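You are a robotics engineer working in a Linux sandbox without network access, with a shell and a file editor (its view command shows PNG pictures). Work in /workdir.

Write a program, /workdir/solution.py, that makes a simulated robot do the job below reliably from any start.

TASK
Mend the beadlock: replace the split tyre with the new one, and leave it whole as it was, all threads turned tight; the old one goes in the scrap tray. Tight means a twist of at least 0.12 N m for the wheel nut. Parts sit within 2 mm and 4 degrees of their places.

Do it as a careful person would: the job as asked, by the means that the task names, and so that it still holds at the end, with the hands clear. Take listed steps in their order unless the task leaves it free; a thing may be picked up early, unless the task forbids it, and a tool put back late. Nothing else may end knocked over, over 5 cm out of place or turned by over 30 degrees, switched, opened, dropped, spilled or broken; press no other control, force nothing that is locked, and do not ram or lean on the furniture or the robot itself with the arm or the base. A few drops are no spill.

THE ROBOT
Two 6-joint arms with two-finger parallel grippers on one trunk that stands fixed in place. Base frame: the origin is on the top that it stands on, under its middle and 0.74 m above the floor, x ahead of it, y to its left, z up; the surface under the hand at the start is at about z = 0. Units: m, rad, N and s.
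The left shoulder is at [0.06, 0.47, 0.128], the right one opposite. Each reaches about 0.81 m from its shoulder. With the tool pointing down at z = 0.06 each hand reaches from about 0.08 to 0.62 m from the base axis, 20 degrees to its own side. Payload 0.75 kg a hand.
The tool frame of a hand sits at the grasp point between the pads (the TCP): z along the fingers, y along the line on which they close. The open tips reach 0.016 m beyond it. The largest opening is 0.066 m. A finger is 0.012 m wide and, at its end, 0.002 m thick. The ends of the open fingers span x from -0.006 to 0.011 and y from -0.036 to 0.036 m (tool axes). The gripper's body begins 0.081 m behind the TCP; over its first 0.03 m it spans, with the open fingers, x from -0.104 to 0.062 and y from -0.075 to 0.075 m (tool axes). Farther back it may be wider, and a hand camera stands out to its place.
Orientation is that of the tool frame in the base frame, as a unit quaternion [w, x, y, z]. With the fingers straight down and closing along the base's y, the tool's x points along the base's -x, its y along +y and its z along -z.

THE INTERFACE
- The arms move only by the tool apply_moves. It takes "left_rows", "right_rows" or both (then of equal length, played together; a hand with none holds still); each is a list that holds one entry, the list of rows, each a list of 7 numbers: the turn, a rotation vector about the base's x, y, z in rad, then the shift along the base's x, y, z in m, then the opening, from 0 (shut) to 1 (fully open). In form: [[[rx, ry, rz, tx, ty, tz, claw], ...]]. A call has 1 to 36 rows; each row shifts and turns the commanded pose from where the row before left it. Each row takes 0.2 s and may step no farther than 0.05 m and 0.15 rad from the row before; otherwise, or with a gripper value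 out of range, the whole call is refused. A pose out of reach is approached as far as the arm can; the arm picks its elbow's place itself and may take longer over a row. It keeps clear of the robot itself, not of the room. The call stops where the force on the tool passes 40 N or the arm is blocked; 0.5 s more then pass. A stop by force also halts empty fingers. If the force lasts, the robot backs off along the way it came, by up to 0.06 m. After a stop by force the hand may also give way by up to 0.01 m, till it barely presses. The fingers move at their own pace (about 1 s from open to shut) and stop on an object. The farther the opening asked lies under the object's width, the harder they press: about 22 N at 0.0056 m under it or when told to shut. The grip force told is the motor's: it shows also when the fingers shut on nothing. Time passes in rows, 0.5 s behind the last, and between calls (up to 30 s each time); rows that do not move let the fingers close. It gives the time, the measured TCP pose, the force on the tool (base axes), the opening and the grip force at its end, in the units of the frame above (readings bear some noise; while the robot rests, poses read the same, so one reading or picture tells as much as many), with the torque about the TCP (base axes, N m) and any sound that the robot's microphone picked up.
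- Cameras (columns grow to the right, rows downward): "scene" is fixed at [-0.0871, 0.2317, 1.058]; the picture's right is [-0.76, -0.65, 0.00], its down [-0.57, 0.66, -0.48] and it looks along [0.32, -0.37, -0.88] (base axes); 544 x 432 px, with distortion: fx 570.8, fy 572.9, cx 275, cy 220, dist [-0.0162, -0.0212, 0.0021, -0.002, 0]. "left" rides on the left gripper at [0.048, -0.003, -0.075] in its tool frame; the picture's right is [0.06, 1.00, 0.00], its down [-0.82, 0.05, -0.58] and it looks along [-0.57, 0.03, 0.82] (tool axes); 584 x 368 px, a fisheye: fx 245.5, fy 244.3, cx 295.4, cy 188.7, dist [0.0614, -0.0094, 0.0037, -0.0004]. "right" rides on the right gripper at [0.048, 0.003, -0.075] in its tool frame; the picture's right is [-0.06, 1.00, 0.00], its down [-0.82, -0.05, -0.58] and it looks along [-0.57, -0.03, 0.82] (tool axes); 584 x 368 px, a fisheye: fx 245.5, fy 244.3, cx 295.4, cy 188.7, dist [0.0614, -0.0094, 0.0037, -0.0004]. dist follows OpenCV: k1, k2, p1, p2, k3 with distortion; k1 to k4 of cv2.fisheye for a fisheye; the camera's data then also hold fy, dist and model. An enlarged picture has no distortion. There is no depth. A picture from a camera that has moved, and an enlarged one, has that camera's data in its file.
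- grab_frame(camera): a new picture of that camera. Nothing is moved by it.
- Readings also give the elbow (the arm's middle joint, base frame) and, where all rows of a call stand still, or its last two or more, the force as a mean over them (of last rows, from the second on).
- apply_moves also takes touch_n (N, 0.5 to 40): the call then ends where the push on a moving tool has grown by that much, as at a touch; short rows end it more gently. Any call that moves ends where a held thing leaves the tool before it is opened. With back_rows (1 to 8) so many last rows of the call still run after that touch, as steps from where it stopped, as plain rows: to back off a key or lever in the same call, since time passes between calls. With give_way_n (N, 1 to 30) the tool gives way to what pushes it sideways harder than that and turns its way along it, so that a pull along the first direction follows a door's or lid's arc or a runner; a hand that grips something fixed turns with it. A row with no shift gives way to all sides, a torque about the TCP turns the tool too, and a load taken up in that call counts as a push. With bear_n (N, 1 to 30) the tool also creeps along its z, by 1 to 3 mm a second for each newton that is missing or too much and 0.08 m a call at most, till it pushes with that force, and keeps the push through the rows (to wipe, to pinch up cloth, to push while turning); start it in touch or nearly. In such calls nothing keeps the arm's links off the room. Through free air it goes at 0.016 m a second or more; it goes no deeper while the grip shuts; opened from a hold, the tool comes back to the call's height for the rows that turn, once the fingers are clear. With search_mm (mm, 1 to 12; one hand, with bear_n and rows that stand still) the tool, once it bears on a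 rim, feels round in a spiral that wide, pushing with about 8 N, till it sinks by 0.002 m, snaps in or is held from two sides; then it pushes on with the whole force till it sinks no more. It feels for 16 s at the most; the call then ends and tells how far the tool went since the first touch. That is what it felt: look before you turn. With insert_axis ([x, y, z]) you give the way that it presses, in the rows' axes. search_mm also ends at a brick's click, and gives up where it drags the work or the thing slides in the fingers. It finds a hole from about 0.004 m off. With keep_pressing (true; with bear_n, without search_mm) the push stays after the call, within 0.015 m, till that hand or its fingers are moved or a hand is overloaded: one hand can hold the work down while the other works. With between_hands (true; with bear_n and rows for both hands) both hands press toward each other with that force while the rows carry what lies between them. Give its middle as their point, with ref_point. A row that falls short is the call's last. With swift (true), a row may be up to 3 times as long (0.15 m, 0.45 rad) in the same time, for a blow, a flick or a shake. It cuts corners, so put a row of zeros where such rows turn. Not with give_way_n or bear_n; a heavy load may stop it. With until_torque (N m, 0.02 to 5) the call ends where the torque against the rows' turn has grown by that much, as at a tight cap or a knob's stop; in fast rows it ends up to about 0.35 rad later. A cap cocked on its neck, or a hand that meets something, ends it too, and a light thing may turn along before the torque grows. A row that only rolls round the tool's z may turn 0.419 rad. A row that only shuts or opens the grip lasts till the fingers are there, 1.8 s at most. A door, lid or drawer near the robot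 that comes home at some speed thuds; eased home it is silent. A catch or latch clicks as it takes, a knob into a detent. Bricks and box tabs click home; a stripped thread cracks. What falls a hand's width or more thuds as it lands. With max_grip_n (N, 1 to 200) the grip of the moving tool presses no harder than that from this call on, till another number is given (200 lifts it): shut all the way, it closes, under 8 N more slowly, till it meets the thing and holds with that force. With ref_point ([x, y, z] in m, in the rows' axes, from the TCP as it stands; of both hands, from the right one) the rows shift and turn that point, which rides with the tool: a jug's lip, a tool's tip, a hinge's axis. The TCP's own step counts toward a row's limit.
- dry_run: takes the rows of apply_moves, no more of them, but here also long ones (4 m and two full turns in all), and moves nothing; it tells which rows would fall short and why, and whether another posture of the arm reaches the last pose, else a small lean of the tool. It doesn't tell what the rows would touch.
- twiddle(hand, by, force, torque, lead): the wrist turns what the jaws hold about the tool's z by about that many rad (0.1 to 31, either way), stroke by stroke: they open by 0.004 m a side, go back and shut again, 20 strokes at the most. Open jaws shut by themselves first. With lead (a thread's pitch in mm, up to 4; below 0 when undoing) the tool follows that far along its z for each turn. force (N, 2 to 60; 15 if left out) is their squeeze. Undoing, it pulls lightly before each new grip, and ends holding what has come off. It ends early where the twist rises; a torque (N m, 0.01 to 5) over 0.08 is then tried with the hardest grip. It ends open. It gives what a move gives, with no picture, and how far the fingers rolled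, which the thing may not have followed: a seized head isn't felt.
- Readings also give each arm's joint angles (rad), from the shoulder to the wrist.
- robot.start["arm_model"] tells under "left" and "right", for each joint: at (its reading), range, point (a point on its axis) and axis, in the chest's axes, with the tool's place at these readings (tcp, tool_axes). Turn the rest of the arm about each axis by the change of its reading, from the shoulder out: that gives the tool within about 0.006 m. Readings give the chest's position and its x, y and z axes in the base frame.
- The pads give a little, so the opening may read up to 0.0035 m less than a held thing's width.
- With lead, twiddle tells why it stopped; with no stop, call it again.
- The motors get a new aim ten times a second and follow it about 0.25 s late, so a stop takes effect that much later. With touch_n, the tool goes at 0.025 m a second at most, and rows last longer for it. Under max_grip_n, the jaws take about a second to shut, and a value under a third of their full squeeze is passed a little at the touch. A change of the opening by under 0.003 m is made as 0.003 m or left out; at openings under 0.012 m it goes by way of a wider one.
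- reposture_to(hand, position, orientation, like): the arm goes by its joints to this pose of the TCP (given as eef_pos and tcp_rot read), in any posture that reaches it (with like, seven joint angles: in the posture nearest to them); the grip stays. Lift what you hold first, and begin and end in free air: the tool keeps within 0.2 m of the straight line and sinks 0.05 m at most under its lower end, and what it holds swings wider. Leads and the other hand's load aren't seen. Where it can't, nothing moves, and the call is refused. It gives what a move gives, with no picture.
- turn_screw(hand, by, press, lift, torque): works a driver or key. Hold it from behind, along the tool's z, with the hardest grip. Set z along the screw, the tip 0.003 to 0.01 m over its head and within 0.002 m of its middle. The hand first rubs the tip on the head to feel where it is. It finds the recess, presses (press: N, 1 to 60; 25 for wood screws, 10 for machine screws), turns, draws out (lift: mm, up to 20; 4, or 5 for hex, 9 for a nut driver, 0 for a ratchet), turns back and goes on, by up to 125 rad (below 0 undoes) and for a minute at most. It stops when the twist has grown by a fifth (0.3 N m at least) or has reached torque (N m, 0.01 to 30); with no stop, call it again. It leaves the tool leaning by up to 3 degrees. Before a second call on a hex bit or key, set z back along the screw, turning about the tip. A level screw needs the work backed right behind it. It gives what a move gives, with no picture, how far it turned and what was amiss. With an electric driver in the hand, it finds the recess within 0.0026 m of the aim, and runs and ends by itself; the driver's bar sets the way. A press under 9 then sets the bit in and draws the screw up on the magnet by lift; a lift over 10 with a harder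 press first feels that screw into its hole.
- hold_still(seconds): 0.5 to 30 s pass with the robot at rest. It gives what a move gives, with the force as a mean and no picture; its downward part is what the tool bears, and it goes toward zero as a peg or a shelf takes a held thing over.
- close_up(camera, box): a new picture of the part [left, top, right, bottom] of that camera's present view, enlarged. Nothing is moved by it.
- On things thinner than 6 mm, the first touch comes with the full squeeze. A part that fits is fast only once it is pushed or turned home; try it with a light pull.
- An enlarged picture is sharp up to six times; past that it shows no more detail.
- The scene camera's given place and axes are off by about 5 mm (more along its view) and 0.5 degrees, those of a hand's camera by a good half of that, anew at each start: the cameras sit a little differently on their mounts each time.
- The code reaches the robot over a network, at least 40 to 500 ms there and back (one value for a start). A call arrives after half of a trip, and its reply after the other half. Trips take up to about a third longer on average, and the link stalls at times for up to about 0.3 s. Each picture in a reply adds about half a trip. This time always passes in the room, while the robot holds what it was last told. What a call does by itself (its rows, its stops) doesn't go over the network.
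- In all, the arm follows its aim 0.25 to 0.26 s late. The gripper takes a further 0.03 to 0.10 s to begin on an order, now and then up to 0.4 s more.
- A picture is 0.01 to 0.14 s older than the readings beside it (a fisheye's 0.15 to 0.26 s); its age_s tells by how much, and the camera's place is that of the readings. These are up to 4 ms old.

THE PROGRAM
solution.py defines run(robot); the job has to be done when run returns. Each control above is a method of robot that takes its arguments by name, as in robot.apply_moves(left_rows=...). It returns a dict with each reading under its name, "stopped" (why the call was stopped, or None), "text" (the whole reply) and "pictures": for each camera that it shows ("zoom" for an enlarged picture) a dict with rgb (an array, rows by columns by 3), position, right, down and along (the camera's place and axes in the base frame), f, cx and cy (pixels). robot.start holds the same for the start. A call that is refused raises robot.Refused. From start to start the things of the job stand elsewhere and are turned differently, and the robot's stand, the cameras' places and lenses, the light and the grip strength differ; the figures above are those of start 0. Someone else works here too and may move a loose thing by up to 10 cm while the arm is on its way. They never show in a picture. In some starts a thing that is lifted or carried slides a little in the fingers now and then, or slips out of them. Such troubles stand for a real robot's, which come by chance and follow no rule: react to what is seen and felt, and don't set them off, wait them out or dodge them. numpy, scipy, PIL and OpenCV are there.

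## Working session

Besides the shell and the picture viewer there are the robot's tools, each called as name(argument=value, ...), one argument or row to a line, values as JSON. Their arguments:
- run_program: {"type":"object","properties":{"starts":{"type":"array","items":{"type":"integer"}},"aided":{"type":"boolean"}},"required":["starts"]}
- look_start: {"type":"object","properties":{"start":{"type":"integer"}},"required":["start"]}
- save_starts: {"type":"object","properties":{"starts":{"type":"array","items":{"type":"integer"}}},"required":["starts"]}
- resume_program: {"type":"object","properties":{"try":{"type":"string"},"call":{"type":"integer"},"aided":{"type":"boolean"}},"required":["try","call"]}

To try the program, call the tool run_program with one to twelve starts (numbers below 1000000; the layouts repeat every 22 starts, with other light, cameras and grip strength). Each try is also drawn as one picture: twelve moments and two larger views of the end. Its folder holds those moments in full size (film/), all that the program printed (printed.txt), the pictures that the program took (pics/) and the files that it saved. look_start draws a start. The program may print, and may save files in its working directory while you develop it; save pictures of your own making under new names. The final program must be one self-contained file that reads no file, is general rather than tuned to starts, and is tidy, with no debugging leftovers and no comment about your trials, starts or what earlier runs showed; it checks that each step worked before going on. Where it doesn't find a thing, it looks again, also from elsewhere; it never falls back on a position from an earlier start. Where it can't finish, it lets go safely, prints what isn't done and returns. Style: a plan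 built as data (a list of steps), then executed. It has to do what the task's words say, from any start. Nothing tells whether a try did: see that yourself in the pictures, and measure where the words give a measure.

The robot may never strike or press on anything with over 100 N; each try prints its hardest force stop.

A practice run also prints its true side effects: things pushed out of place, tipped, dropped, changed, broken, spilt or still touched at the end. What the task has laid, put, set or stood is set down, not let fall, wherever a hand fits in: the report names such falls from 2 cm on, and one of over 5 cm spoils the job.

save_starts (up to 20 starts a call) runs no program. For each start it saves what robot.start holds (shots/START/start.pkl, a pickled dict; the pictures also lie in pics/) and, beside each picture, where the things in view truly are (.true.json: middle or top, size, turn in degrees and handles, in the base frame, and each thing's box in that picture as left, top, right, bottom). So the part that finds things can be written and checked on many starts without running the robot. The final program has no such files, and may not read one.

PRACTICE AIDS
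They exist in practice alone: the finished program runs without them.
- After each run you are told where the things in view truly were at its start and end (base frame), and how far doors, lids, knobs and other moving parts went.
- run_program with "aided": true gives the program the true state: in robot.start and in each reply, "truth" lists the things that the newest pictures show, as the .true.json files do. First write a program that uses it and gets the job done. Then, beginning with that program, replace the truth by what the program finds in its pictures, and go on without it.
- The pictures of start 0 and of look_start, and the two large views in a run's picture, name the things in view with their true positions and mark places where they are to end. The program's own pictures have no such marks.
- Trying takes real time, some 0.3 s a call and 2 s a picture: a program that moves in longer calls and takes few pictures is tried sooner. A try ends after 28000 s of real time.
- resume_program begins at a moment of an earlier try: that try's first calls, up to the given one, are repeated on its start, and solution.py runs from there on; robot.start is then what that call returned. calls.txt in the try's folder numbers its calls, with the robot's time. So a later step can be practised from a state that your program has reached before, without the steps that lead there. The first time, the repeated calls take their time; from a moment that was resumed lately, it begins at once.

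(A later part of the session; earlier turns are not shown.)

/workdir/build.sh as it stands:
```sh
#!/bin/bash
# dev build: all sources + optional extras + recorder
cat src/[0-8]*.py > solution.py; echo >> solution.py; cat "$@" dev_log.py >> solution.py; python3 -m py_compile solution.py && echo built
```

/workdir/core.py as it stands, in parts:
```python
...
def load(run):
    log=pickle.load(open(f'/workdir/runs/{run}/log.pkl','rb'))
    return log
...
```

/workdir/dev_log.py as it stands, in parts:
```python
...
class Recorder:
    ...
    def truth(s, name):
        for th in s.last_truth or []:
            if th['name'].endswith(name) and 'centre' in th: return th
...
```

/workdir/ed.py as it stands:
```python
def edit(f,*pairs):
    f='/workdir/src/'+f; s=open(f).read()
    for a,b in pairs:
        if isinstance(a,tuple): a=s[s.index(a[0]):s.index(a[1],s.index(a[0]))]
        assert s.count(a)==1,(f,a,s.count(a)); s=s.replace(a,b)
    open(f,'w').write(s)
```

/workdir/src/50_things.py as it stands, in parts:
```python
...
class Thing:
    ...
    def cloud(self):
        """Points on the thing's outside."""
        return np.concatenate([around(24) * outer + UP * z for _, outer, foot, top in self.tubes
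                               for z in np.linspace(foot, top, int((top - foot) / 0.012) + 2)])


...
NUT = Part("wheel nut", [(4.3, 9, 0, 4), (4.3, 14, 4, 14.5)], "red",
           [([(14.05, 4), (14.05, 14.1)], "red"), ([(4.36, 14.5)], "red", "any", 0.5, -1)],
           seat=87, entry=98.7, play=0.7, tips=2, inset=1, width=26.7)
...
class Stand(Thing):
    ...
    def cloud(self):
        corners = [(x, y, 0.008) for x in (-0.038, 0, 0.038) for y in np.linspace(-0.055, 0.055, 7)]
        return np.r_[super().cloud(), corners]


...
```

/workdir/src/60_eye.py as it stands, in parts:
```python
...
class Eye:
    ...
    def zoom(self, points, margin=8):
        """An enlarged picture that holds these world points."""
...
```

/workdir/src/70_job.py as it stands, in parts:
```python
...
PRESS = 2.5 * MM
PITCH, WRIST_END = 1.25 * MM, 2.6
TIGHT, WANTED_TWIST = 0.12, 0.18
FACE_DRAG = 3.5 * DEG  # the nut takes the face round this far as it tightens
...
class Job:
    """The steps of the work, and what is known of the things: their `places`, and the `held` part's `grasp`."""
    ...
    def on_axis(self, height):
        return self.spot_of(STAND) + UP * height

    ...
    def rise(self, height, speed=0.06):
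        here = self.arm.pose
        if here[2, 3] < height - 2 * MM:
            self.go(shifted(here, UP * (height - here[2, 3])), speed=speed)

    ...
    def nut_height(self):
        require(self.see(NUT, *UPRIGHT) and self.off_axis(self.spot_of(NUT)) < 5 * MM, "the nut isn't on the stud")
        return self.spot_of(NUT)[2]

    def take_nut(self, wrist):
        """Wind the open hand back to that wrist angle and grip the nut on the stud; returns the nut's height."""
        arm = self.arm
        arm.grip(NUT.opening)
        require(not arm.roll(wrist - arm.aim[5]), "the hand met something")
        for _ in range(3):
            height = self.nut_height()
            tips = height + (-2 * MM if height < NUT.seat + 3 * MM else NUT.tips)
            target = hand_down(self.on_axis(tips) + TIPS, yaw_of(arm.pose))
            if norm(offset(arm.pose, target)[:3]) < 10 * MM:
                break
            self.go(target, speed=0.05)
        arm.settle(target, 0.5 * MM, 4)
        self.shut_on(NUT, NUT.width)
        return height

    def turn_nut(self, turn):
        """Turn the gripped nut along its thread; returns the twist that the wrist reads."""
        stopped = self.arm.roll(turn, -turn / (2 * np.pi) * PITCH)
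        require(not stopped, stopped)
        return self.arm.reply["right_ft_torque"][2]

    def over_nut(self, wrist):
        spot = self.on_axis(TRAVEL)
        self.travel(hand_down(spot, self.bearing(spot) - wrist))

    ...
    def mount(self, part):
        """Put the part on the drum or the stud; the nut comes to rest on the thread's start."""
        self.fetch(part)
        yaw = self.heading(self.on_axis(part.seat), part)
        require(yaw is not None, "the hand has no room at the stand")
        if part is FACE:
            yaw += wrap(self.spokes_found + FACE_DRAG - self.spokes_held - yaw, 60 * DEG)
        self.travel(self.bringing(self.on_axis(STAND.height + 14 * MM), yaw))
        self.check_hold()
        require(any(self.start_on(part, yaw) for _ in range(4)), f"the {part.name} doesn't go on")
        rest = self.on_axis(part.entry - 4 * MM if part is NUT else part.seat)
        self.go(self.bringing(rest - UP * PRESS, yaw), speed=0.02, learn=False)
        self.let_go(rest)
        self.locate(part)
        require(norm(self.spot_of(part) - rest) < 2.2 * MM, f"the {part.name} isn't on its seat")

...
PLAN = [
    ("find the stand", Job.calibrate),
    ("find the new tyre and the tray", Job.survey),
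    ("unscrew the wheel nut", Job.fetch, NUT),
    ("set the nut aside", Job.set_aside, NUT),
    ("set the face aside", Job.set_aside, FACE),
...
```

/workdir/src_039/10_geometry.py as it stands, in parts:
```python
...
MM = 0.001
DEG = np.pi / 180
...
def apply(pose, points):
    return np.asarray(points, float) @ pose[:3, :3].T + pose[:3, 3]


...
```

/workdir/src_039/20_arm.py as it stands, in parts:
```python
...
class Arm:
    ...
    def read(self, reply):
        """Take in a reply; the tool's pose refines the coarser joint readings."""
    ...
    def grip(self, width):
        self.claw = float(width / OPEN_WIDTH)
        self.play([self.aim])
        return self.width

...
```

```bash
cd /workdir && python3 - <<'EOF'
from ed import edit
edit('70_job.py',
('''                height = self.nut_height()
                self.rise(''','''                height = min(self.nut_height(), THREAD_START)
                self.rise('''),
('''PITCH, WRIST_END = 1.25 * MM, 2.6
''','''PITCH, THREAD_START, WRIST_END = 1.25 * MM, NUT.entry - 4 * MM, 2.6
'''),
('''self.on_axis(part.entry - 4 * MM if part is NUT else part.seat)''','''self.on_axis(THREAD_START if part is NUT else part.seat)'''))
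EOF
./build.sh; for r in runs/042_*; do echo -n "$r: "; sed -n '/== unscrew/,/== set the nut/p' $r/out.txt | grep "wheel nut n" | tail -6 | sed 's/.*at \[\([^]]*\)\].*w\([0-9]*\)\..*/\1 w\2/' | awk '{printf "%s(%s) ", $3,$4}'; echo -n " | "; sed -n '/== turn the nut/,$p' $r/out.txt | grep "turn " | tail -4 | awk '{printf "%s ", $8}'; echo; done
```

```text
built
runs/042_start132: 94.9(w26) 95.(w26) 94.4(w44) 101.4(w26) 105.4(w26) 125.5(w26)  | 0.14 0.19 0.24 0.26 
runs/042_start133: 94.8(w26) 94.9(w26) 94.5(w44) 98.3(w26) 102.7(w26) 128.9(w26)  | 0.15 0.22 0.21 0.27 
runs/042_start134: 94.9(w26) 94.9(w26) 94.5(w43) 99.5(w26) 104.8(w26) 127.7(w26)  | 0.10 0.19 0.22 0.24 
runs/042_start138: 94.8(w26) 95.(w26) 94.5(w44) 97.8(w26) 102.(w26) 126.(w26)  | 0.15 0.18 0.27 0.34 
runs/042_start145: 94.9(w26) 94.9(w26) 94.5(w44) 100.8(w26) 105.8(w26) 127.2(w26)  | 0.20 0.23 0.22 0.26 
runs/042_start146: 95.(w26) 95.(w26) 94.3(w44) 96.1(w26) 100.2(w26) 127.8(w26)  | 0.15 0.19 0.21 0.22 
runs/042_start147: 94.9(w26) 95.(w26) 94.6(w44) 100.1(w26) 104.9(w26) 127.6(w26)  | 0.15 0.16 0.26 0.31 
runs/042_start148: 95.(w44) 94.5(w44) 94.5(w44) 95.2(w26) 102.9(w26) 127.(w26)  | 0.16 0.20 0.21 0.28 
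runs/042_start149: 95.(w26) 95.(w26) 94.5(w44) 97.5(w26) 101.5(w26) 126.5(w26)  | 0.12 0.15 0.18 0.36 
runs/042_start150: 94.8(w26) 94.9(w26) 94.4(w44) 96.5(w26) 101.2(w26) 127.6(w26)  | 0.17 0.18 0.32 0.33 
runs/042_start152: 94.9(w26) 95.(w26) 94.5(w43) 96.1(w26) 100.8(w26) 127.4(w26)  | 0.19 0.20 0.24 0.37 
runs/042_start172: 95.(w26) 95.(w26) 94.6(w44) 96.2(w26) 101.5(w26) 126.4(w26)  | 0.14 0.25 0.12 0.37 
```

```bash
cd /workdir && for r in 146 134; do sed -n '/== turn the nut/,$p' runs/042_start$r/out.txt | cut -c1-150 | awk '/turn/{printf "[%s T%s lag%s] ", $2,$8,$6; next} /wheel nut/{print ""; print $0}' | tail -12; echo; done; sed -n '/== unscrew/,/== set the nut/p' runs/042_start146/out.txt | head -4 | cut -c1-150
```

```text
[1.30 T0.02 lag0.0412] [1.30 T0.03 lag0.0191] [1.30 T-0.01 lag-0.0024] [1.30 T0.08 lag0.0024] 
  377 wheel nut n 71 1.00 at [202.4 -300.7 92.1] d[0.2 -0.1 -0.9] tilt 1.0 hand [1.1 -2.4 20.4] w44.4 | fix 0.72 rel [0.4 -0.1 92.1] | true [197. -300
[1.30 T-0.01 lag0.0227] [1.30 T0.00 lag0.0146] [1.30 T0.03 lag-0.0068] [1.30 T0.10 lag0.0011] 
  389 wheel nut n 69 0.97 at [202.2 -300.7 91.1] d[-0.2 0.1 -1.1] tilt 1.0 hand [3.4 -2.2 20.3] w43.7 | fix 0.83 rel [0.2 -0.1 91.1] | true [197. -300
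[1.30 T0.06 lag0.0319] [1.30 T0.04 lag0.0140] [1.30 T-0.01 lag-0.0010] [1.30 T0.05 lag-0.0012] 
  402 wheel nut n 69 0.97 at [202.5 -300.7 90.1] d[0.3 -0. -0.9] tilt 1.0 hand [3.2 -2.6 19.7] w44.4 | fix 0.82 rel [0.5 -0.1 90.1] | true [197. -300.
[1.30 T-0.01 lag0.0322] [1.30 T-0.02 lag0.0137] [1.30 T0.01 lag-0.0140] [1.30 T0.08 lag0.0019] 
  414 wheel nut n 69 0.97 at [202.4 -300.6 89.1] d[-0.1 0.1 -1.] tilt 0.9 hand [2.8 -2.6 20.6] w43.7 | fix 0.80 rel [0.5 0. 89.1] | true [197. -300. 8
[1.30 T0.09 lag0.0325] [1.30 T0.01 lag0.0033] [1.30 T-0.02 lag-0.0182] [1.30 T0.05 lag-0.0053] 
  426 wheel nut n 70 0.98 at [202.5 -300.7 88.2] d[0.1 -0.1 -0.9] tilt 1.0 hand [3.1 -2.6 15.5] w44.4 | fix 0.81 rel [0.6 -0. 88.2] | true [197. -300.
[0.25 T0.10 lag0.0258] [0.25 T0.07 lag0.0185] [0.25 T0.08 lag0.0293] [0.25 T0.10 lag0.0317] [0.25 T0.12 lag0.0308] [0.25 T0.10 lag0.0318] [0.25 T0.14 lag0.0272] [0.25 T0.09 lag0.0126] [0.25 T0.15 lag0.0214] [0.25 T0.19 lag0.0180] [0.25 T0.21 lag0.0177] [0.25 T0.22 lag0.0137] 
  446 wheel nut n 62 0.88 at [202.2 -300.6 87.2] d[-0.4 0. -1.] tilt 0.9 hand [2.8 -0. 57.8] w44.5 | fix 0.89 rel [0.2 -0. 87.2] | true [197. -300. 87

[1.30 T-0.01 lag0.0014] [1.30 T0.02 lag0.0009] [1.30 T0.05 lag-0.0182] [1.30 T0.06 lag-0.0218] 
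  396 wheel nut n 65 0.92 at [343.3 -143.8 92.] d[-0.2 0.3 -1.] tilt 0.6 hand [1. -1.3 24.1] w44.4 | fix 0.88 rel [-0.1 0.2 92.] | true [347. -150. 92
[1.30 T0.09 lag0.0002] [1.30 T0.03 lag-0.0040] [1.30 T0.05 lag-0.0193] [1.30 T0.08 lag-0.0197] 
  408 wheel nut n 70 0.99 at [343.4 -144.2 91.] d[0.2 -0.4 -1.] tilt 0.7 hand [2. -2.3 23.1] w44.8 | fix 0.90 rel [0.1 -0.2 91.] | true [347. -150. 91
[1.30 T0.03 lag0.0011] [1.30 T-0.04 lag-0.0048] [1.30 T0.03 lag-0.0138] [1.30 T0.01 lag-0.0195] 
  420 wheel nut n 70 0.99 at [343.5 -144.1 90.] d[0.1 0.1 -1.] tilt 0.7 hand [3.5 -2.5 20.4] w44.4 | fix 0.87 rel [0.2 -0.2 90.] | true [347. -150. 90
[1.30 T0.06 lag0.0027] [1.30 T0.01 lag-0.0017] [1.30 T-0.03 lag-0.0153] [1.30 T0.11 lag-0.0152] 
  431 wheel nut n 66 0.94 at [343.6 -144. 89.] d[0.1 0.1 -1.] tilt 0.8 hand [1.1 -1.4 17.8] w43.7 | fix 0.90 rel [0.3 -0.1 89.] | true [347. -150. 89.
[1.30 T0.01 lag0.0028] [1.30 T0.05 lag-0.0083] [1.30 T0.01 lag-0.0166] [1.30 T0.08 lag-0.0170] 
  443 wheel nut n 68 0.96 at [343.6 -144.1 87.9] d[-0. -0. -1.1] tilt 0.8 hand [1.6 -2.1 19.2] w44.4 | fix 0.88 rel [0.2 -0.1 87.9] | true [347. -150.
[0.25 T0.07 lag-0.0064] [0.25 T0.10 lag-0.0040] [0.25 T0.05 lag-0.0042] [0.25 T0.16 lag-0.0007] [0.25 T0.15 lag0.0050] [0.25 T0.10 lag0.0034] [0.25 T0.19 lag0.0056] [0.25 T0.22 lag0.0076] [0.25 T0.24 lag0.0086] 
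  460 wheel nut n 66 0.93 at [343.5 -144.3 87.3] d[-0.1 -0.2 -0.6] tilt 0.8 hand [0.6 -1.6 59.6] w44.4 | fix 0.89 rel [0.1 -0.3 87.3] | true [347. -15

== unscrew the wheel nut call 29 t 66
  34 wheel nut n 67 0.94 at [201.7 -300.7 87.6] d[-0.2 -0.1 0.6] tilt 0.1 hand [-1. 3.5 59.9] w44.0 | fix 0.87 rel [-0.2 -0.1 87.6] | true [197. -300.
  38 wheel nut n 66 0.94 at [201.9 -300.7 87.] d[0.2 0. -0.6] tilt 0.1 hand [4.8 1.8 54.4] w44.0 | fix 0.90 rel [-0.1 -0. 87.] | true [197. -300. 87.]
  40 wheel nut n 69 0.97 at [202. -300.6 87.1] d[0.1 0. 0.] tilt 0.2 hand [-2.6 -1.6 18.1] w44.0 | fix 0.86 rel [0. 0. 87.1] | true [197. -300. 87.] y
```

```bash
cd /workdir && cat notes.py | head -20; python3 - <<'EOF'
from core import *
log=load('042_start146')
for nm,kw,r in log[::-1]:
    t=[x for x in (r.get('truth') or []) if 'nut' in x['name']]
    if t: print(t); break
import os
for run in sorted(os.listdir('runs')):
    if run[:3] in ('039','042'):
        L=open(f'runs/{run}/out.txt').read().split('== turn the nut tight')[1].split('\n')
        idle=[float(l.split()[7]) for l in L if l.strip().startswith('turn 1.30')]
        s=''; 
        for l in L:
            if l.strip().startswith('turn 0.25'): s+=' %2.0f'%(100*(float(l.split()[7])-np.median(idle)))
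            elif 'wheel nut' in l and s: s+=' |'
        gf=[r.get('right_grip_force') for nm,kw,r in load(run) if nm=='apply_moves'][-6]
        print(run[9:],'idle %.2f sd %.2f grip %s'%(np.median(idle),np.std(idle),gf),s[-110:])
EOF
```

```text
from devview import *
import sys
def noted(run):
    out=[]; last=None; truth=None
    for name,kw,r in load(run):
        if r.get('pictures') and name in('close_up','grab_frame'): last=list(r['pictures'].values())[0]; truth=r.get('truth')
        if name=='note' and 'pose' in kw and last is not None:
            p=Picture(last); p.pose=kw['pose']; p.tag=kw['tag']; p.kw=kw; p.truth=truth; out.append(p)
            for k in ('tool','width','cast','joints'):
                if k in kw: setattr(p,k,kw[k])
    return out
if __name__=='__main__':
    ps=[p for p in noted(sys.argv[1]) if any(p.tag==t or (t.endswith('*') and p.tag.startswith(t[:-1])) for t in sys.argv[3:])]
    sheet([p.rgb for p in ps],int(sys.argv[2]),labels=[p.tag for p in ps])
[{'name': 'wheel nut', 'centre': [0.197, -0.3, 0.094], 'size': [0.028, 0.028, 0.015], 'yaw': -161.0, 'tilt': 0, 'foot_top_z': [0.087, 0.102]}]
101 idle 0.04 sd 0.03 grip 32.2   5  2  4  6  8  5 10 18 16 20 26 |
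102 idle 0.04 sd 0.03 grip 32.9   4  8  4  6 10 16  4 12 16 25 31 |
103 idle 0.02 sd 0.03 grip 33.7   2  4  2  4  5  4  5 -1  7 10 11  9 14 19 31 |
104 idle 0.03 sd 0.03 grip 33.1   4  1  4  3  9  7 11 10 14 17 26 |
105 idle 0.03 sd 0.04 grip 26.0  -4  2  5 -2  1 -1 -2  3  6  1  6  6  7  9 16 19  7 32 |
106 idle 0.03 sd 0.03 grip 26.2   6  2  6  8  5  7 11 11 13 14 19 23 |
107 idle 0.03 sd 0.04 grip 33.3   3 10  6 11  6  8 12 11 10 18 | 24 30 30 |
108 idle 0.03 sd 0.03 grip 33.4   7  5  3  6  8 10  5  7  7 11  7 10 18 22 29 |
109 idle 0.03 sd 0.04 grip 25.8   7  5  4  9 14  9 12 17 22 27 |
110 idle 0.05 sd 0.03 grip 25.0  -1  3  1  4  5  4  9  5  6  6  6 13 12 15 22 25 |
111 idle 0.03 sd 0.03 grip 26.2   5  8 12 11  7 13 13 12 16 16 | 26 30 |
112 idle 0.04 sd 0.03 grip 30.9  -3  3 -1  2 -2  1  2  2  1  5  3  4 12 21 31 |
132 idle 0.04 sd 0.03 grip 32.9   5  8  8  5  7 10 10 10 15 20 22 |
133 idle 0.04 sd 0.04 grip 30.0   4  2  2  6  4  5  8  5  2  6 12 18 18 24 |
134 idle 0.03 sd 0.04 grip 33.1   4  7  2 13 12  7 16 19 21 |
138 idle 0.03 sd 0.03 grip 33.5   4  5  7  9  9  8 12 12 15 24 31 |
145 idle 0.04 sd 0.03 grip 27.8   1  7  7  5  8 14 16 19 18 22 |
146 idle 0.03 sd 0.03 grip 32.8   8  5  6  8 10  8 12  6 12 16 18 20 |
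147 idle 0.03 sd 0.03 grip 22.1  -1  2  2 -1  2  0 10  3  3  8  3 12 14 24 28 |
148 idle 0.04 sd 0.03 grip 26.5   2 -5 -4 -3  2  0  1 10 12 16 17 24 |
149 idle 0.04 sd 0.04 grip 32.8   6  2  6  6  4 -1  2  4  8  2  8 12 14 32 |
150 idle 0.07 sd 0.05 grip 25.2  -2 -2 -2 -2 10  5 10 11 12 26 26 |
152 idle 0.04 sd 0.03 grip 32.7   2 10 -2  3  7  5 14 11 15 16 20 33 |
172 idle 0.05 sd 0.04 grip 26.9   4  1  2  2 -4  3  6  6  6  6 13 19 13 19  9 20  7 32 |
```

```bash
cd /workdir && cat dev_resume.py; grep -n "==" runs/042_start146/out.txt | tail -4; cat > exp_t.py <<'EOF'

def _tighten(self):
    rec = self.arm.robot
    self.over_nut(-WRIST_END)
    fine = 0
    for _ in range(24):
        if self.take_nut(-WRIST_END) > NUT.seat + 1.6 * MM:
            for _ in range(4): self.turn_nut(WRIST_END / 2)
            continue
        fine += 1
        while self.arm.aim[5] < WRIST_END:
            t = self.turn_nut(0.25)
            ts = [rec.hold_still(seconds=0.5)['right_ft_torque'][2] for _ in range(2)]
            self.eye.zoom(apply(self.places[NUT], NUT.cloud()), 60)
            n, f = rec.truth('wheel nut'), rec.truth('wheel face')
            print('T q6 %.0f T %.2f %s nut %s face %s F %s' % (self.arm.q[5] / DEG, t, ts, n and n['yaw'], f and f['yaw'], np.round(self.arm.reply['right_force'])))
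        if fine == 2: break
    self.arm.grip(NUT.opening)
    self.nut_height()
    print('T end', rec.truth('wheel nut'))
    self.take_nut(WRIST_END)
    for _ in range(14):
        t = self.turn_nut(-0.12)
        self.eye.zoom(apply(self.places[NUT], NUT.cloud()), 60)
        n, f = rec.truth('wheel nut'), rec.truth('wheel face')
        print('U q6 %.0f T %.2f nut %s face %s' % (self.arm.q[5] / DEG, t, n and n['yaw'], f and f['yaw']))
    self.arm.grip(NUT.opening)
PLAN[-1] = ("turn the nut tight", _tighten)
EOF
python3 dev_resume.py 042_start146 "turn the nut tight" > tmp/saved.py && ./build.sh tmp/saved.py exp_t.py
```

```text
# python3 dev_resume.py RUN "step title" > tmp/saved.py : the job's state at the start of that step, for resume_program
import sys, pickle, base64, zlib
log=pickle.load(open(f'/workdir/runs/{sys.argv[1]}/log.pkl','rb'))
best=[kw for name,kw,r in log if name=='note' and kw['tag']=='step' and sys.argv[2] in kw['title']][0]
start=log[0][2]
o=[kw for nm,kw,r in log if nm=='note' and kw['tag']=='origin']
if o: start=o[0]['start']
start=dict(start); start['pictures']={'right':dict(start['pictures']['right'],rgb=start['pictures']['right']['rgb']*0)}
blob=base64.b85encode(zlib.compress(pickle.dumps(dict(start=start,**best))))
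print('import pickle as _p, base64 as _b, zlib as _z\nSAVED=_p.loads(_z.decompress(_b.b85decode(%r)))'%blob)
print('resume at call',best['n'],best['title'],file=sys.stderr)
89:== put on the nut call 301 t 621
100:== turn the nut tight call 338 t 680
151:== put away what is held call 446 t 928
152:== take the hand clear call 446 t 928
builtresume at call 338 turn the nut tight
```

resume_program(
  try="042_start146",
  call=338,
  aided=true,
)

```text
start 146: the program ran to its end; ended at 1356 s after 434 calls; force stops 4, the hardest at 52 N; side effects: none; picture: runs/043_start146/film.png
truly, at the start (base frame, m): new tyre middle [0.112, -0.281, 0.013], turned 146.0 degrees; bead ring middle [0.197, -0.3, 0.069], turned -90.0 degrees; spoked wheel face middle [0.197, -0.3, 0.08], turned -90.0 degrees; wheel nut middle [0.197, -0.3, 0.094], turned -90.0 degrees; split tyre middle [0.197, -0.3, 0.052], turned -90.0 degrees; scrap tray top [0.176, -0.11, 0.004], turned -115.0 degrees; wiring chart middle [0.456, 0.33, 0.133], turned -90.0 degrees; wheel leaflet middle [0.411, -0.161, 0.133], turned -83.0 degrees; white plug middle [0.189, 0.279, 0.005], turned -90.0 degrees; blue plug middle [0.189, 0.221, 0.006], turned -90.0 degrees
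truly, at the end (base frame, m): new tyre middle [0.197, -0.3, 0.052], turned 140.0 degrees; bead ring middle [0.198, -0.3, 0.069], turned -104.0 degrees; spoked wheel face middle [0.196, -0.3, 0.079], turned -108.0 degrees; wheel nut middle [0.197, -0.3, 0.094], turned 142.0 degrees; split tyre middle [0.177, -0.112, 0.017], turned -90.0 degrees; scrap tray top [0.176, -0.11, 0.004], turned -115.0 degrees; wiring chart middle [0.456, 0.33, 0.133], turned -90.0 degrees; scrap tray middle [0.176, -0.11, 0.015], turned -115.0 degrees; wheel leaflet middle [0.411, -0.161, 0.133], turned -83.0 degrees; red plug middle [0.189, 0.059, 0.006], turned -90.0 degrees; white plug middle [0.189, 0.279, 0.005], turned -90.0 degrees; red lead middle [0.092, 0.085, 0.003]; red plug middle [0.189, 0.111, 0.006], turned -90.0 degrees; blue plug middle [0.189, 0.221, 0.006], turned -90.0 degrees
ght hand): the force on the tool passed its limit at 51 N (the readings are from after the stop); the commanded pose
turn the nut tight: stopped in row 2 (right hand): the force on the tool passed its limit at 51 N (the readings are from after the stop); the commanded pose is 
T q6 -135 T 0.35 [0.28, 0.26] nut 145.0 face -106.0 F [2. 6. 1.]
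T q6 -121 T 0.39 [0.33, 0.25] nut 144.0 face -107.0 F [4. 4. 1.]
T q6 -107 T 0.22 [0.24, 0.24] nut 144.0 face -107.0 F [11.  6.  2.]
T q6 -92 T 0.17 [0.18, 0.18] nut 144.0 face -107.0 F [ 9. -3.  4.]
T q6 -78 T 0.17 [0.17, 0.2] nut 144.0 face -107.0 F [10. -8.  5.]
T q6 -63 T 0.10 [0.06, 0.03] nut 144.0 face -107.0 F [  6. -18.   9.]
T q6 -48 T 0.29 [0.05, -0.01] nut 144.0 face -107.0 F [ -3. -24.  15.]
   !! call 688 stopped: stopped in row 2 (right hand): the force on the tool passed its limit at 48 N (the readings are from after the stop); the commanded pose
turn the nut tight: stopped in row 2 (right hand): the force on the tool passed its limit at 48 N (the readings are from after the stop); the commanded pose is 
T q6 -136 T 0.37 [0.29, 0.28] nut 143.0 face -107.0 F [-2.  0.  0.]
T q6 -122 T 0.43 [0.3, 0.25] nut 142.0 face -108.0 F [0. 5. 0.]
T q6 -108 T 0.35 [0.23, 0.26] nut 142.0 face -108.0 F [-2.  4.  0.]
T q6 -94 T 0.43 [0.32, 0.32] nut 142.0 face -108.0 F [-2.  4. -2.]
T q6 -80 T 0.25 [0.29, 0.26] nut 142.0 face -108.0 F [ 1.  4. -1.]
T q6 -66 T 0.29 [0.32, 0.29] nut 142.0 face -108.0 F [ 0.  4. -0.]
T q6 -52 T 0.45 [0.4, 0.41] nut 142.0 face -108.0 F [2. 5. 2.]
T q6 -37 T 0.23 [0.16, 0.12] nut 142.0 face -108.0 F [4. 6. 2.]
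T q6 -23 T 0.46 [0.38, 0.42] nut 142.0 face -108.0 F [4. 3. 2.]
T q6 -8 T 0.52 [0.28, 0.18] nut 142.0 face -108.0 F [-5. -4.  7.]
T q6 5 T 0.53 [0.48, 0.42] nut 142.0 face -108.0 F [-11. -10.   8.]
T q6 21 T 0.28 [0.22, 0.2] nut 142.0 face -108.0 F [-9. -6.  5.]
T q6 36 T 0.28 [0.24, 0.19] nut 142.0 face -109.0 F [-14.  -6.   7.]
T q6 51 T 0.14 [0.03, -0.04] nut 142.0 face -109.0 F [-17.  -3.   6.]
T q6 66 T 0.08 [-0.03, -0.03] nut 142.0 face -108.0 F [-19.   5.   6.]
T q6 80 T 0.15 [0.15, 0.13] nut 142.0 face -108.0 F [-21.  12.   0.]
T q6 94 T 0.35 [0.17, 0.07] nut 142.0 face -108.0 F [-17.  25. -14.]
   !! call 769 stopped: stopped in row 2 (right hand): the held thing left the tool; the commanded pose is now the measured one
turn the nut tight: stopped in row 2 (right hand): the held thing left the tool; the commanded pose is now the measured one
Not done: turn the nut tight
cpu 7 s
```

```bash
cd /workdir && grep -v "^  *[0-9]* wheel nut\|turn 0.25\|turn 1.30" runs/043_start146/out.txt | head -50 | cut -c1-140
```

```text
== turn the nut tight call 338 t 681
T q6 -136 T 0.08 [0.07, 0.09] nut -23.0 face -86.0 F [ 2.  5. -0.]
T q6 -122 T 0.08 [0.09, 0.05] nut -37.0 face -86.0 F [3. 5. 0.]
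T q6 -107 T 0.07 [0.08, 0.06] nut -52.0 face -86.0 F [2. 6. 0.]
T q6 -93 T 0.08 [0.07, 0.02] nut -66.0 face -87.0 F [5. 8. 2.]
T q6 -79 T 0.16 [0.11, 0.1] nut -81.0 face -87.0 F [4. 8. 0.]
T q6 -65 T 0.12 [0.1, 0.13] nut -95.0 face -87.0 F [ 5. 10.  2.]
T q6 -50 T 0.11 [0.08, -0.01] nut -110.0 face -88.0 F [7. 8. 2.]
T q6 -35 T 0.15 [0.18, 0.08] nut -124.0 face -88.0 F [5. 8. 0.]
T q6 -21 T 0.15 [0.11, 0.05] nut -138.0 face -89.0 F [ 8. 10. -0.]
T q6 -6 T 0.24 [0.15, 0.11] nut -152.0 face -90.0 F [ 8. 10. -1.]
T q6 8 T 0.24 [0.12, 0.12] nut -166.0 face -91.0 F [6. 7. 0.]
T q6 22 T 0.35 [0.19, 0.13] nut -178.0 face -92.0 F [5. 7. 1.]
T q6 37 T 0.38 [0.24, 0.16] nut 173.0 face -93.0 F [3. 5. 1.]
T q6 52 T 0.27 [0.14, 0.14] nut 172.0 face -93.0 F [0. 2. 0.]
T q6 67 T 0.26 [0.19, 0.14] nut 171.0 face -94.0 F [-1.  1.  0.]
T q6 81 T 0.34 [0.23, 0.19] nut 170.0 face -94.0 F [-1.  3. -0.]
T q6 95 T 0.43 [0.28, 0.2] nut 170.0 face -95.0 F [-0. 11. -9.]
T q6 109 T 0.43 [0.29, 0.16] nut 169.0 face -96.0 F [-4. 15. -6.]
T q6 123 T 0.47 [0.38, 0.33] nut 169.0 face -96.0 F [ 1. 23. -7.]
T q6 138 T 0.27 [0.29, 0.28] nut 168.0 face -96.0 F [  8.  26. -14.]
T q6 152 T 0.14 [0.15, 0.1] nut 169.0 face -96.0 F [ 8. 31.  0.]
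T q6 -137 T 0.52 [0.3, 0.22] nut 161.0 face -97.0 F [ 3.  3. -1.]
T q6 -123 T 0.32 [0.23, 0.17] nut 158.0 face -98.0 F [ 8.  5. -1.]
T q6 -109 T 0.35 [0.16, 0.14] nut 157.0 face -98.0 F [7. 2. 1.]
T q6 -94 T 0.44 [0.15, 0.08] nut 156.0 face -99.0 F [ 9. -0.  3.]
T q6 -80 T 0.26 [0.22, 0.14] nut 156.0 face -99.0 F [13. -6.  3.]
T q6 -66 T 0.27 [0.2, 0.21] nut 155.0 face -100.0 F [ 10. -13.   8.]
T q6 -51 T 0.10 [0.04, 0.04] nut 155.0 face -100.0 F [  3. -21.  12.]
T q6 -36 T 0.34 [0.12, 0.09] nut 155.0 face -100.0 F [ -6. -31.  17.]
   !! call 557 stopped: stopped in row 2 (right hand): the force on the tool passed its limit at 52 N (the readings are from after the stop)
turn the nut tight: stopped in row 2 (right hand): the force on the tool passed its limit at 52 N (the readings are from after the stop); th
T q6 -136 T 0.26 [0.21, 0.17] nut 155.0 face -100.0 F [3. 4. 0.]
T q6 -122 T 0.49 [0.36, 0.29] nut 152.0 face -101.0 F [ 6.  8. -3.]
T q6 -108 T 0.26 [0.25, 0.23] nut 151.0 face -102.0 F [ 6.  4. -6.]
T q6 -94 T 0.22 [0.19, 0.14] nut 151.0 face -102.0 F [6. 1. 1.]
T q6 -80 T 0.19 [0.08, 0.19] nut 151.0 face -102.0 F [ 7. -4.  0.]
T q6 -66 T 0.13 [0.15, 0.09] nut 151.0 face -102.0 F [  5. -10.   4.]
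T q6 -51 T 0.18 [0.1, 0.07] nut 151.0 face -102.0 F [ -0. -20.  12.]
T q6 -37 T 0.27 [0.09, 0.05] nut 151.0 face -102.0 F [ -7. -30.  17.]
   !! call 603 stopped: stopped in row 2 (right hand): the force on the tool passed its limit at 52 N (the readings are from after the stop)
turn the nut tight: stopped in row 2 (right hand): the force on the tool passed its limit at 52 N (the readings are from after the stop); th
T q6 -135 T 0.31 [0.16, 0.15] nut 150.0 face -103.0 F [-1. -0.  1.]
T q6 -122 T 0.52 [0.38, 0.3] nut 148.0 face -104.0 F [ 3.  3. -3.]
T q6 -107 T 0.37 [0.35, 0.26] nut 147.0 face -104.0 F [ 4.  1. -6.]
T q6 -92 T 0.18 [0.18, 0.12] nut 147.0 face -105.0 F [ 6. -2. -7.]
T q6 -79 T 0.29 [0.3, 0.23] nut 146.0 face -105.0 F [ 4. -7. -2.]
T q6 -64 T 0.29 [0.32, 0.29] nut 146.0 face -105.0 F [  1. -14.   6.]
T q6 -50 T 0.23 [0.25, 0.2] nut 146.0 face -105.0 F [ -2. -20.  12.]
T q6 -35 T 0.55 [0.3, 0.15] nut 146.0 face -105.0 F [-10. -29.  19.]
```

```bash
cd /workdir && cat > exp_u.py <<'EOF'

def _undo(self):
    rec = self.arm.robot
    self.over_nut(WRIST_END)
    self.take_nut(WRIST_END)
    line = ''
    for k in range(22):
        t = self.turn_nut(-0.06 if k < 8 else -0.25)
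        ts = rec.hold_still(seconds=0.5)['right_ft_torque'][2]
        self.eye.zoom(apply(self.places[NUT], NUT.cloud()), 60)
        n, f = rec.truth('wheel nut'), rec.truth('wheel face')
        print('U q6 %.0f T %.2f %.2f nut %s face %s' % (self.arm.q[5] / DEG, t, ts, n and n['yaw'], f and f['yaw']))
    self.arm.grip(NUT.opening)
PLAN[:] = [("undo", _undo)]
EOF
python3 dev_resume.py 042_start146 "put away what" > tmp/saved.py && ./build.sh tmp/saved.py exp_u.py
```

```text
builtresume at call 446 put away what is held
```

resume_program(
  try="042_start146",
  call=446,
  aided=true,
)

```text
start 146: the program ran to its end; ended at 1028 s after 79 calls; force stops 0; side effects: none; picture: runs/044_start146/film.png
truly, at the start (base frame, m): new tyre middle [0.112, -0.281, 0.013], turned 146.0 degrees; bead ring middle [0.197, -0.3, 0.069], turned -90.0 degrees; spoked wheel face middle [0.197, -0.3, 0.08], turned -90.0 degrees; wheel nut middle [0.197, -0.3, 0.094], turned -90.0 degrees; split tyre middle [0.197, -0.3, 0.052], turned -90.0 degrees; scrap tray top [0.176, -0.11, 0.004], turned -115.0 degrees; wiring chart middle [0.456, 0.33, 0.133], turned -90.0 degrees; wheel leaflet middle [0.411, -0.161, 0.133], turned -83.0 degrees; white plug middle [0.189, 0.279, 0.005], turned -90.0 degrees; blue plug middle [0.189, 0.221, 0.006], turned -90.0 degrees
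truly, at the end (base frame, m): new tyre middle [0.197, -0.3, 0.052], turned 147.0 degrees; bead ring middle [0.197, -0.3, 0.069], turned -87.0 degrees; spoked wheel face middle [0.197, -0.3, 0.08], turned -83.0 degrees; wheel nut middle [0.197, -0.3, 0.095], turned 66.0 degrees; split tyre middle [0.177, -0.112, 0.017], turned -90.0 degrees; scrap tray top [0.176, -0.11, 0.004], turned -115.0 degrees; wiring chart middle [0.456, 0.33, 0.133], turned -90.0 degrees; scrap tray middle [0.176, -0.11, 0.015], turned -115.0 degrees; wheel leaflet middle [0.411, -0.161, 0.133], turned -83.0 degrees; red plug middle [0.189, 0.059, 0.006], turned -90.0 degrees; white plug middle [0.189, 0.279, 0.005], turned -90.0 degrees; red lead middle [0.092, 0.085, 0.003]; red plug middle [0.189, 0.111, 0.006], turned -90.0 degrees; blue plug middle [0.189, 0.221, 0.006], turned -90.0 degrees
U q6 146 T -0.25 -0.14 nut -159.0 face -89.0
U q6 143 T -0.16 -0.08 nut -155.0 face -88.0
U q6 140 T -0.27 -0.14 nut -152.0 face -88.0
U q6 136 T -0.15 -0.03 nut -148.0 face -87.0
U q6 133 T -0.26 -0.09 nut -145.0 face -87.0
U q6 130 T -0.23 -0.11 nut -142.0 face -86.0
U q6 126 T -0.12 0.00 nut -138.0 face -85.0
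U q6 122 T -0.11 -0.05 nut -134.0 face -85.0
U q6 108 T -0.13 -0.11 nut -120.0 face -84.0
U q6 94 T -0.07 0.00 nut -106.0 face -84.0
U q6 80 T -0.03 -0.08 nut -92.0 face -84.0
U q6 65 T -0.07 -0.03 nut -77.0 face -83.0
U q6 51 T -0.02 0.00 nut -63.0 face -83.0
U q6 36 T -0.04 -0.01 nut -48.0 face -83.0
U q6 21 T -0.02 -0.01 nut -34.0 face -83.0
U q6 8 T 0.04 -0.07 nut -20.0 face -83.0
U q6 -7 T 0.00 -0.04 nut -5.0 face -83.0
U q6 -22 T 0.02 0.02 nut 9.0 face -83.0
U q6 -37 T -0.02 0.04 nut 23.0 face -83.0
U q6 -51 T -0.10 -0.10 nut 37.0 face -83.0
U q6 -66 T 0.00 -0.06 nut 52.0 face -83.0
U q6 -81 T -0.05 -0.05 nut 66.0 face -83.0
The beadlock is mended.
cpu 1 s
```

```bash
cd /workdir && python3 dev_resume.py 042_start146 "unscrew the" > tmp/saved.py && ./build.sh tmp/saved.py exp_u.py
```

```text
builtresume at call 29 unscrew the wheel nut
```

resume_program(
  try="042_start146",
  call=29,
  aided=true,
)

```text
start 146: the program ran to its end; ended at 173 s after 80 calls; force stops 0; side effects: none; picture: runs/045_start146/film.png
truly, at the start (base frame, m): new tyre middle [0.112, -0.281, 0.013], turned 146.0 degrees; bead ring middle [0.197, -0.3, 0.069], turned -90.0 degrees; spoked wheel face middle [0.197, -0.3, 0.08], turned -90.0 degrees; wheel nut middle [0.197, -0.3, 0.094], turned -90.0 degrees; split tyre middle [0.197, -0.3, 0.052], turned -90.0 degrees; scrap tray top [0.176, -0.11, 0.004], turned -115.0 degrees; wiring chart middle [0.456, 0.33, 0.133], turned -90.0 degrees; wheel leaflet middle [0.411, -0.161, 0.133], turned -83.0 degrees; white plug middle [0.189, 0.279, 0.005], turned -90.0 degrees; blue plug middle [0.189, 0.221, 0.006], turned -90.0 degrees
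truly, at the end (base frame, m): new tyre middle [0.112, -0.281, 0.013], turned 146.0 degrees; bead ring middle [0.197, -0.3, 0.069], turned -88.0 degrees; spoked wheel face middle [0.197, -0.3, 0.08], turned -87.0 degrees; wheel nut middle [0.197, -0.3, 0.095], turned 141.0 degrees; split tyre middle [0.197, -0.3, 0.052], turned -89.0 degrees; scrap tray top [0.176, -0.11, 0.004], turned -115.0 degrees; wiring chart middle [0.456, 0.33, 0.133], turned -90.0 degrees; scrap tray middle [0.176, -0.11, 0.015], turned -115.0 degrees; wheel leaflet middle [0.411, -0.161, 0.133], turned -83.0 degrees; red plug middle [0.189, 0.059, 0.006], turned -90.0 degrees; white plug middle [0.189, 0.279, 0.005], turned -90.0 degrees; red lead middle [0.092, 0.085, 0.003]; red plug middle [0.189, 0.111, 0.006], turned -90.0 degrees; blue plug middle [0.189, 0.221, 0.006], turned -90.0 degrees
U q6 146 T -0.10 -0.01 nut -86.0 face -90.0
U q6 143 T -0.12 -0.06 nut -83.0 face -89.0
U q6 139 T -0.12 -0.04 nut -80.0 face -89.0
U q6 136 T -0.10 -0.07 nut -76.0 face -89.0
U q6 132 T -0.12 -0.10 nut -73.0 face -88.0
U q6 129 T -0.13 -0.06 nut -69.0 face -88.0
U q6 126 T -0.10 -0.07 nut -66.0 face -88.0
U q6 122 T -0.15 -0.12 nut -62.0 face -87.0
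U q6 108 T -0.13 -0.07 nut -48.0 face -87.0
U q6 94 T -0.13 -0.09 nut -33.0 face -87.0
U q6 79 T -0.06 -0.09 nut -19.0 face -87.0
U q6 65 T -0.07 -0.05 nut -4.0 face -87.0
U q6 51 T -0.10 -0.02 nut 10.0 face -87.0
U q6 35 T 0.02 0.01 nut 25.0 face -87.0
U q6 21 T -0.02 -0.01 nut 40.0 face -87.0
U q6 6 T 0.01 0.00 nut 54.0 face -87.0
U q6 -8 T 0.01 -0.01 nut 69.0 face -87.0
U q6 -23 T -0.02 0.01 nut 83.0 face -87.0
U q6 -37 T -0.01 -0.03 nut 97.0 face -87.0
U q6 -52 T 0.00 -0.01 nut 112.0 face -87.0
U q6 -67 T 0.00 -0.01 nut 127.0 face -87.0
U q6 -81 T -0.03 -0.04 nut 141.0 face -87.0
The beadlock is mended.
cpu 2 s
```

```bash
cd /workdir && python3 - <<'EOF'
from core import *
import collections
c=collections.Counter()
for run in ('043_start146','042_start150'):
    for nm,kw,r in load(run):
        if nm in('apply_moves','hold_still'):
            for k in r: c[k]+=1
            for l in r['text'].split('\n'):
                if any(w in l.lower() for w in('sound','crack','thud','click')): c[l[:90]]+=1
print(c)
EOF
cat > exp_v.py <<'EOF'

def _tighten(self):
    rec = self.arm.robot
    self.over_nut(-WRIST_END)
    fine = 0
    for _ in range(24):
        h = self.take_nut(-WRIST_END)
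        print('V height %.2f' % (h / MM))
        if h > NUT.seat + 1.6 * MM:
            for _ in range(4): self.turn_nut(WRIST_END / 2)
            continue
        fine += 1; high = 0
        while self.arm.aim[5] < WRIST_END and high < 4:
            t = self.turn_nut(0.25); high += t > 0.25
            self.eye.zoom(apply(self.places[NUT], NUT.cloud()), 60)
            n = rec.truth('wheel nut')
            print('V %.0f %.2f %s' % (self.arm.q[5] / DEG, t, n and n['yaw']))
        if fine == 3 or high >= 4: break
    print('V height %.2f' % (self.take_nut(WRIST_END) / MM))
    for k in range(16):
        t = self.turn_nut(-0.2)
        self.eye.zoom(apply(self.places[NUT], NUT.cloud()), 60)
        n = rec.truth('wheel nut')
        print('U %.0f %.2f %s' % (self.arm.q[5] / DEG, t, n and n['yaw']))
    self.arm.grip(NUT.opening)
PLAN[:] = [("put on the nut", Job.mount, NUT), ("tight", _tighten)]
GOES = 1
EOF
python3 dev_resume.py 042_start146 "put on the face" > tmp/saved.py && ./build.sh tmp/saved.py exp_v.py
```

```text
Counter({'stopped': 720, 'text': 720, 'time': 720, 'left_eef_pos': 720, 'left_tcp_rot': 720, 'left_force': 720, 'left_ft_torque': 720, 'left_gripper_width': 720, 'left_grip_force': 720, 'left_joint angles': 720, 'left_elbow': 720, 'right_eef_pos': 720, 'right_tcp_rot': 720, 'right_force': 720, 'right_ft_torque': 720, 'right_gripper_width': 720, 'right_grip_force': 720, 'right_joint angles': 720, 'right_elbow': 720, 'chest position': 720, 'chest axes': 720, 'truth': 720, 'pictures': 720, "right joints allow a turn about the tool's z of": 582, 'left_mean force': 245, 'right_mean force': 245, 'stops so far': 168, 'stopped in row 2 (right hand)': 5, 'stopped in row 12 (right hand)': 1})
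builtresume at call 264 put on the face
```

```bash
cd /workdir && python3 - <<'EOF'
from core import *
import collections,re,os
L=[r for nm,kw,r in load('042_start150') if nm not in('note','start')]
print(L[244]['text'][:1500]); print(L[245]['text'][:300])
c=collections.Counter()
for run in os.listdir('runs'):
    if run[:3] in('043','039','042','038','037'):
        for nm,kw,r in load(run):
            if nm in('apply_moves','hold_still'):
                for l in r['text'].split('\n'):
                    if not l.startswith(('left_','right_','time','chest')): c[re.sub(r'[-0-9.]+','#',l)[:100]]+=1
for k,v in c.most_common(): print(v,k)
EOF
```

```text
time: 552.1
left_eef_pos: [0.3002, 0.4703, 0.3257]
left_tcp_rot: [-0.006, 0.001, 1.0, -0.001]
left_force: [0.2, 0.1, 0.6]
left_ft_torque: [-0.01, -0.02, 0.0]
left_gripper_width: 0.066
left_grip_force: 0.1
left_joint angles: [-0.002, -0.333, 0.0, 1.585, 0.002, 1.904, -0.003]
left_elbow: [0.0179, 0.4702, 0.4311]
right_eef_pos: [0.193, -0.1488, 0.1516]
right_tcp_rot: [0.015, -0.048, 0.999, -0.018]
right_force: [-0.1, 1.3, 0.4]
right_ft_torque: [0.03, -0.01, -0.01]
right_gripper_width: 0.0
right_grip_force: 16.2
right_joint angles: [1.203, 0.007, 0.0, 1.82, -0.044, 1.335, 1.115]
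right_elbow: [0.0819, -0.4118, 0.4282]
right joints allow a turn about the tool's z of: [1.92, -4.189]
chest position: [0.0001, 0.0, 0.1282]
chest axes: [[1.0, 0.0, 0.0], [0.0, 1.0, 0.0], [0.0, 0.0, 1.0]]
stopped in row 12 (right hand): the held thing left the tool; the commanded pose is now the measured one
time: 553.5
left_eef_pos: [0.3002, 0.4703, 0.3257]
left_tcp_rot: [-0.006, 0.001, 1.0, -0.001]
left_force: [-0.1, -0.2, 0.2]
left_mean force: [0.13, -0.03, 0.15]
left_ft_torque: [0.02, -0.01, 0.0]
left_gripper_width: 0.066
left_grip_force: 0.0
left_joint angles: [-0.002, -0.333, 0.0, 1.585, 0.002, 1.Traceback (most recent call last):
  File "<stdin>", line 8, in <module>
  File "/workdir/core.py", line 5, in load
    log=pickle.load(open(f'/workdir/runs/{run}/log.pkl','rb'))
EOFError: Ran out of input
```

resume_program(
  try="042_start146",
  call=264,
  aided=true,
)

```text
start 146: the program ran to its end; ended at 917 s after 191 calls; force stops 0; side effects: none; picture: runs/046_start146/film.png
truly, at the start (base frame, m): new tyre middle [0.112, -0.281, 0.013], turned 146.0 degrees; bead ring middle [0.197, -0.3, 0.069], turned -90.0 degrees; spoked wheel face middle [0.197, -0.3, 0.08], turned -90.0 degrees; wheel nut middle [0.197, -0.3, 0.094], turned -90.0 degrees; split tyre middle [0.197, -0.3, 0.052], turned -90.0 degrees; scrap tray top [0.176, -0.11, 0.004], turned -115.0 degrees; wiring chart middle [0.456, 0.33, 0.133], turned -90.0 degrees; wheel leaflet middle [0.411, -0.161, 0.133], turned -83.0 degrees; white plug middle [0.189, 0.279, 0.005], turned -90.0 degrees; blue plug middle [0.189, 0.221, 0.006], turned -90.0 degrees
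truly, at the end (base frame, m): new tyre middle [0.197, -0.3, 0.052], turned 146.0 degrees; bead ring middle [0.197, -0.3, 0.069], turned -89.0 degrees; spoked wheel face middle [0.325, -0.5, 0.007], turned -90.0 degrees; wheel nut middle [0.197, -0.3, 0.095], turned 87.0 degrees; split tyre middle [0.177, -0.112, 0.017], turned -90.0 degrees; scrap tray top [0.176, -0.11, 0.004], turned -115.0 degrees; wiring chart middle [0.456, 0.33, 0.133], turned -90.0 degrees; scrap tray middle [0.176, -0.11, 0.015], turned -115.0 degrees; wheel leaflet middle [0.411, -0.161, 0.133], turned -83.0 degrees; red plug middle [0.189, 0.059, 0.006], turned -90.0 degrees; white plug middle [0.189, 0.279, 0.005], turned -90.0 degrees; red lead middle [0.092, 0.085, 0.003]; red plug middle [0.189, 0.111, 0.006], turned -90.0 degrees; blue plug middle [0.189, 0.221, 0.006], turned -90.0 degrees
V height 94.99
V height 93.92
V height 93.05
V height 91.88
V height 90.94
V height 89.93
V height 88.93
V height 87.84
V -135 0.11 -28.0
V -121 0.08 -42.0
V -107 0.07 -57.0
V -92 0.03 -71.0
V -78 0.20 -84.0
V -65 0.30 -95.0
V -50 0.24 -95.0
V -36 0.35 -95.0
V -21 0.51 -95.0
V -6 0.34 -95.0
V height 87.21
U 139 -0.21 -85.0
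U 128 -0.12 -74.0
U 117 -0.07 -62.0
U 105 -0.01 -50.0
U 94 -0.03 -39.0
U 82 0.02 -28.0
U 71 -0.01 -16.0
U 59 -0.01 -5.0
U 48 -0.10 6.0
U 36 -0.11 18.0
U 25 0.00 29.0
U 13 -0.02 41.0
U 1 0.02 52.0
U -10 -0.05 63.0
U -22 -0.05 75.0
U -34 -0.03 87.0
The beadlock is mended.
cpu 3 s
```

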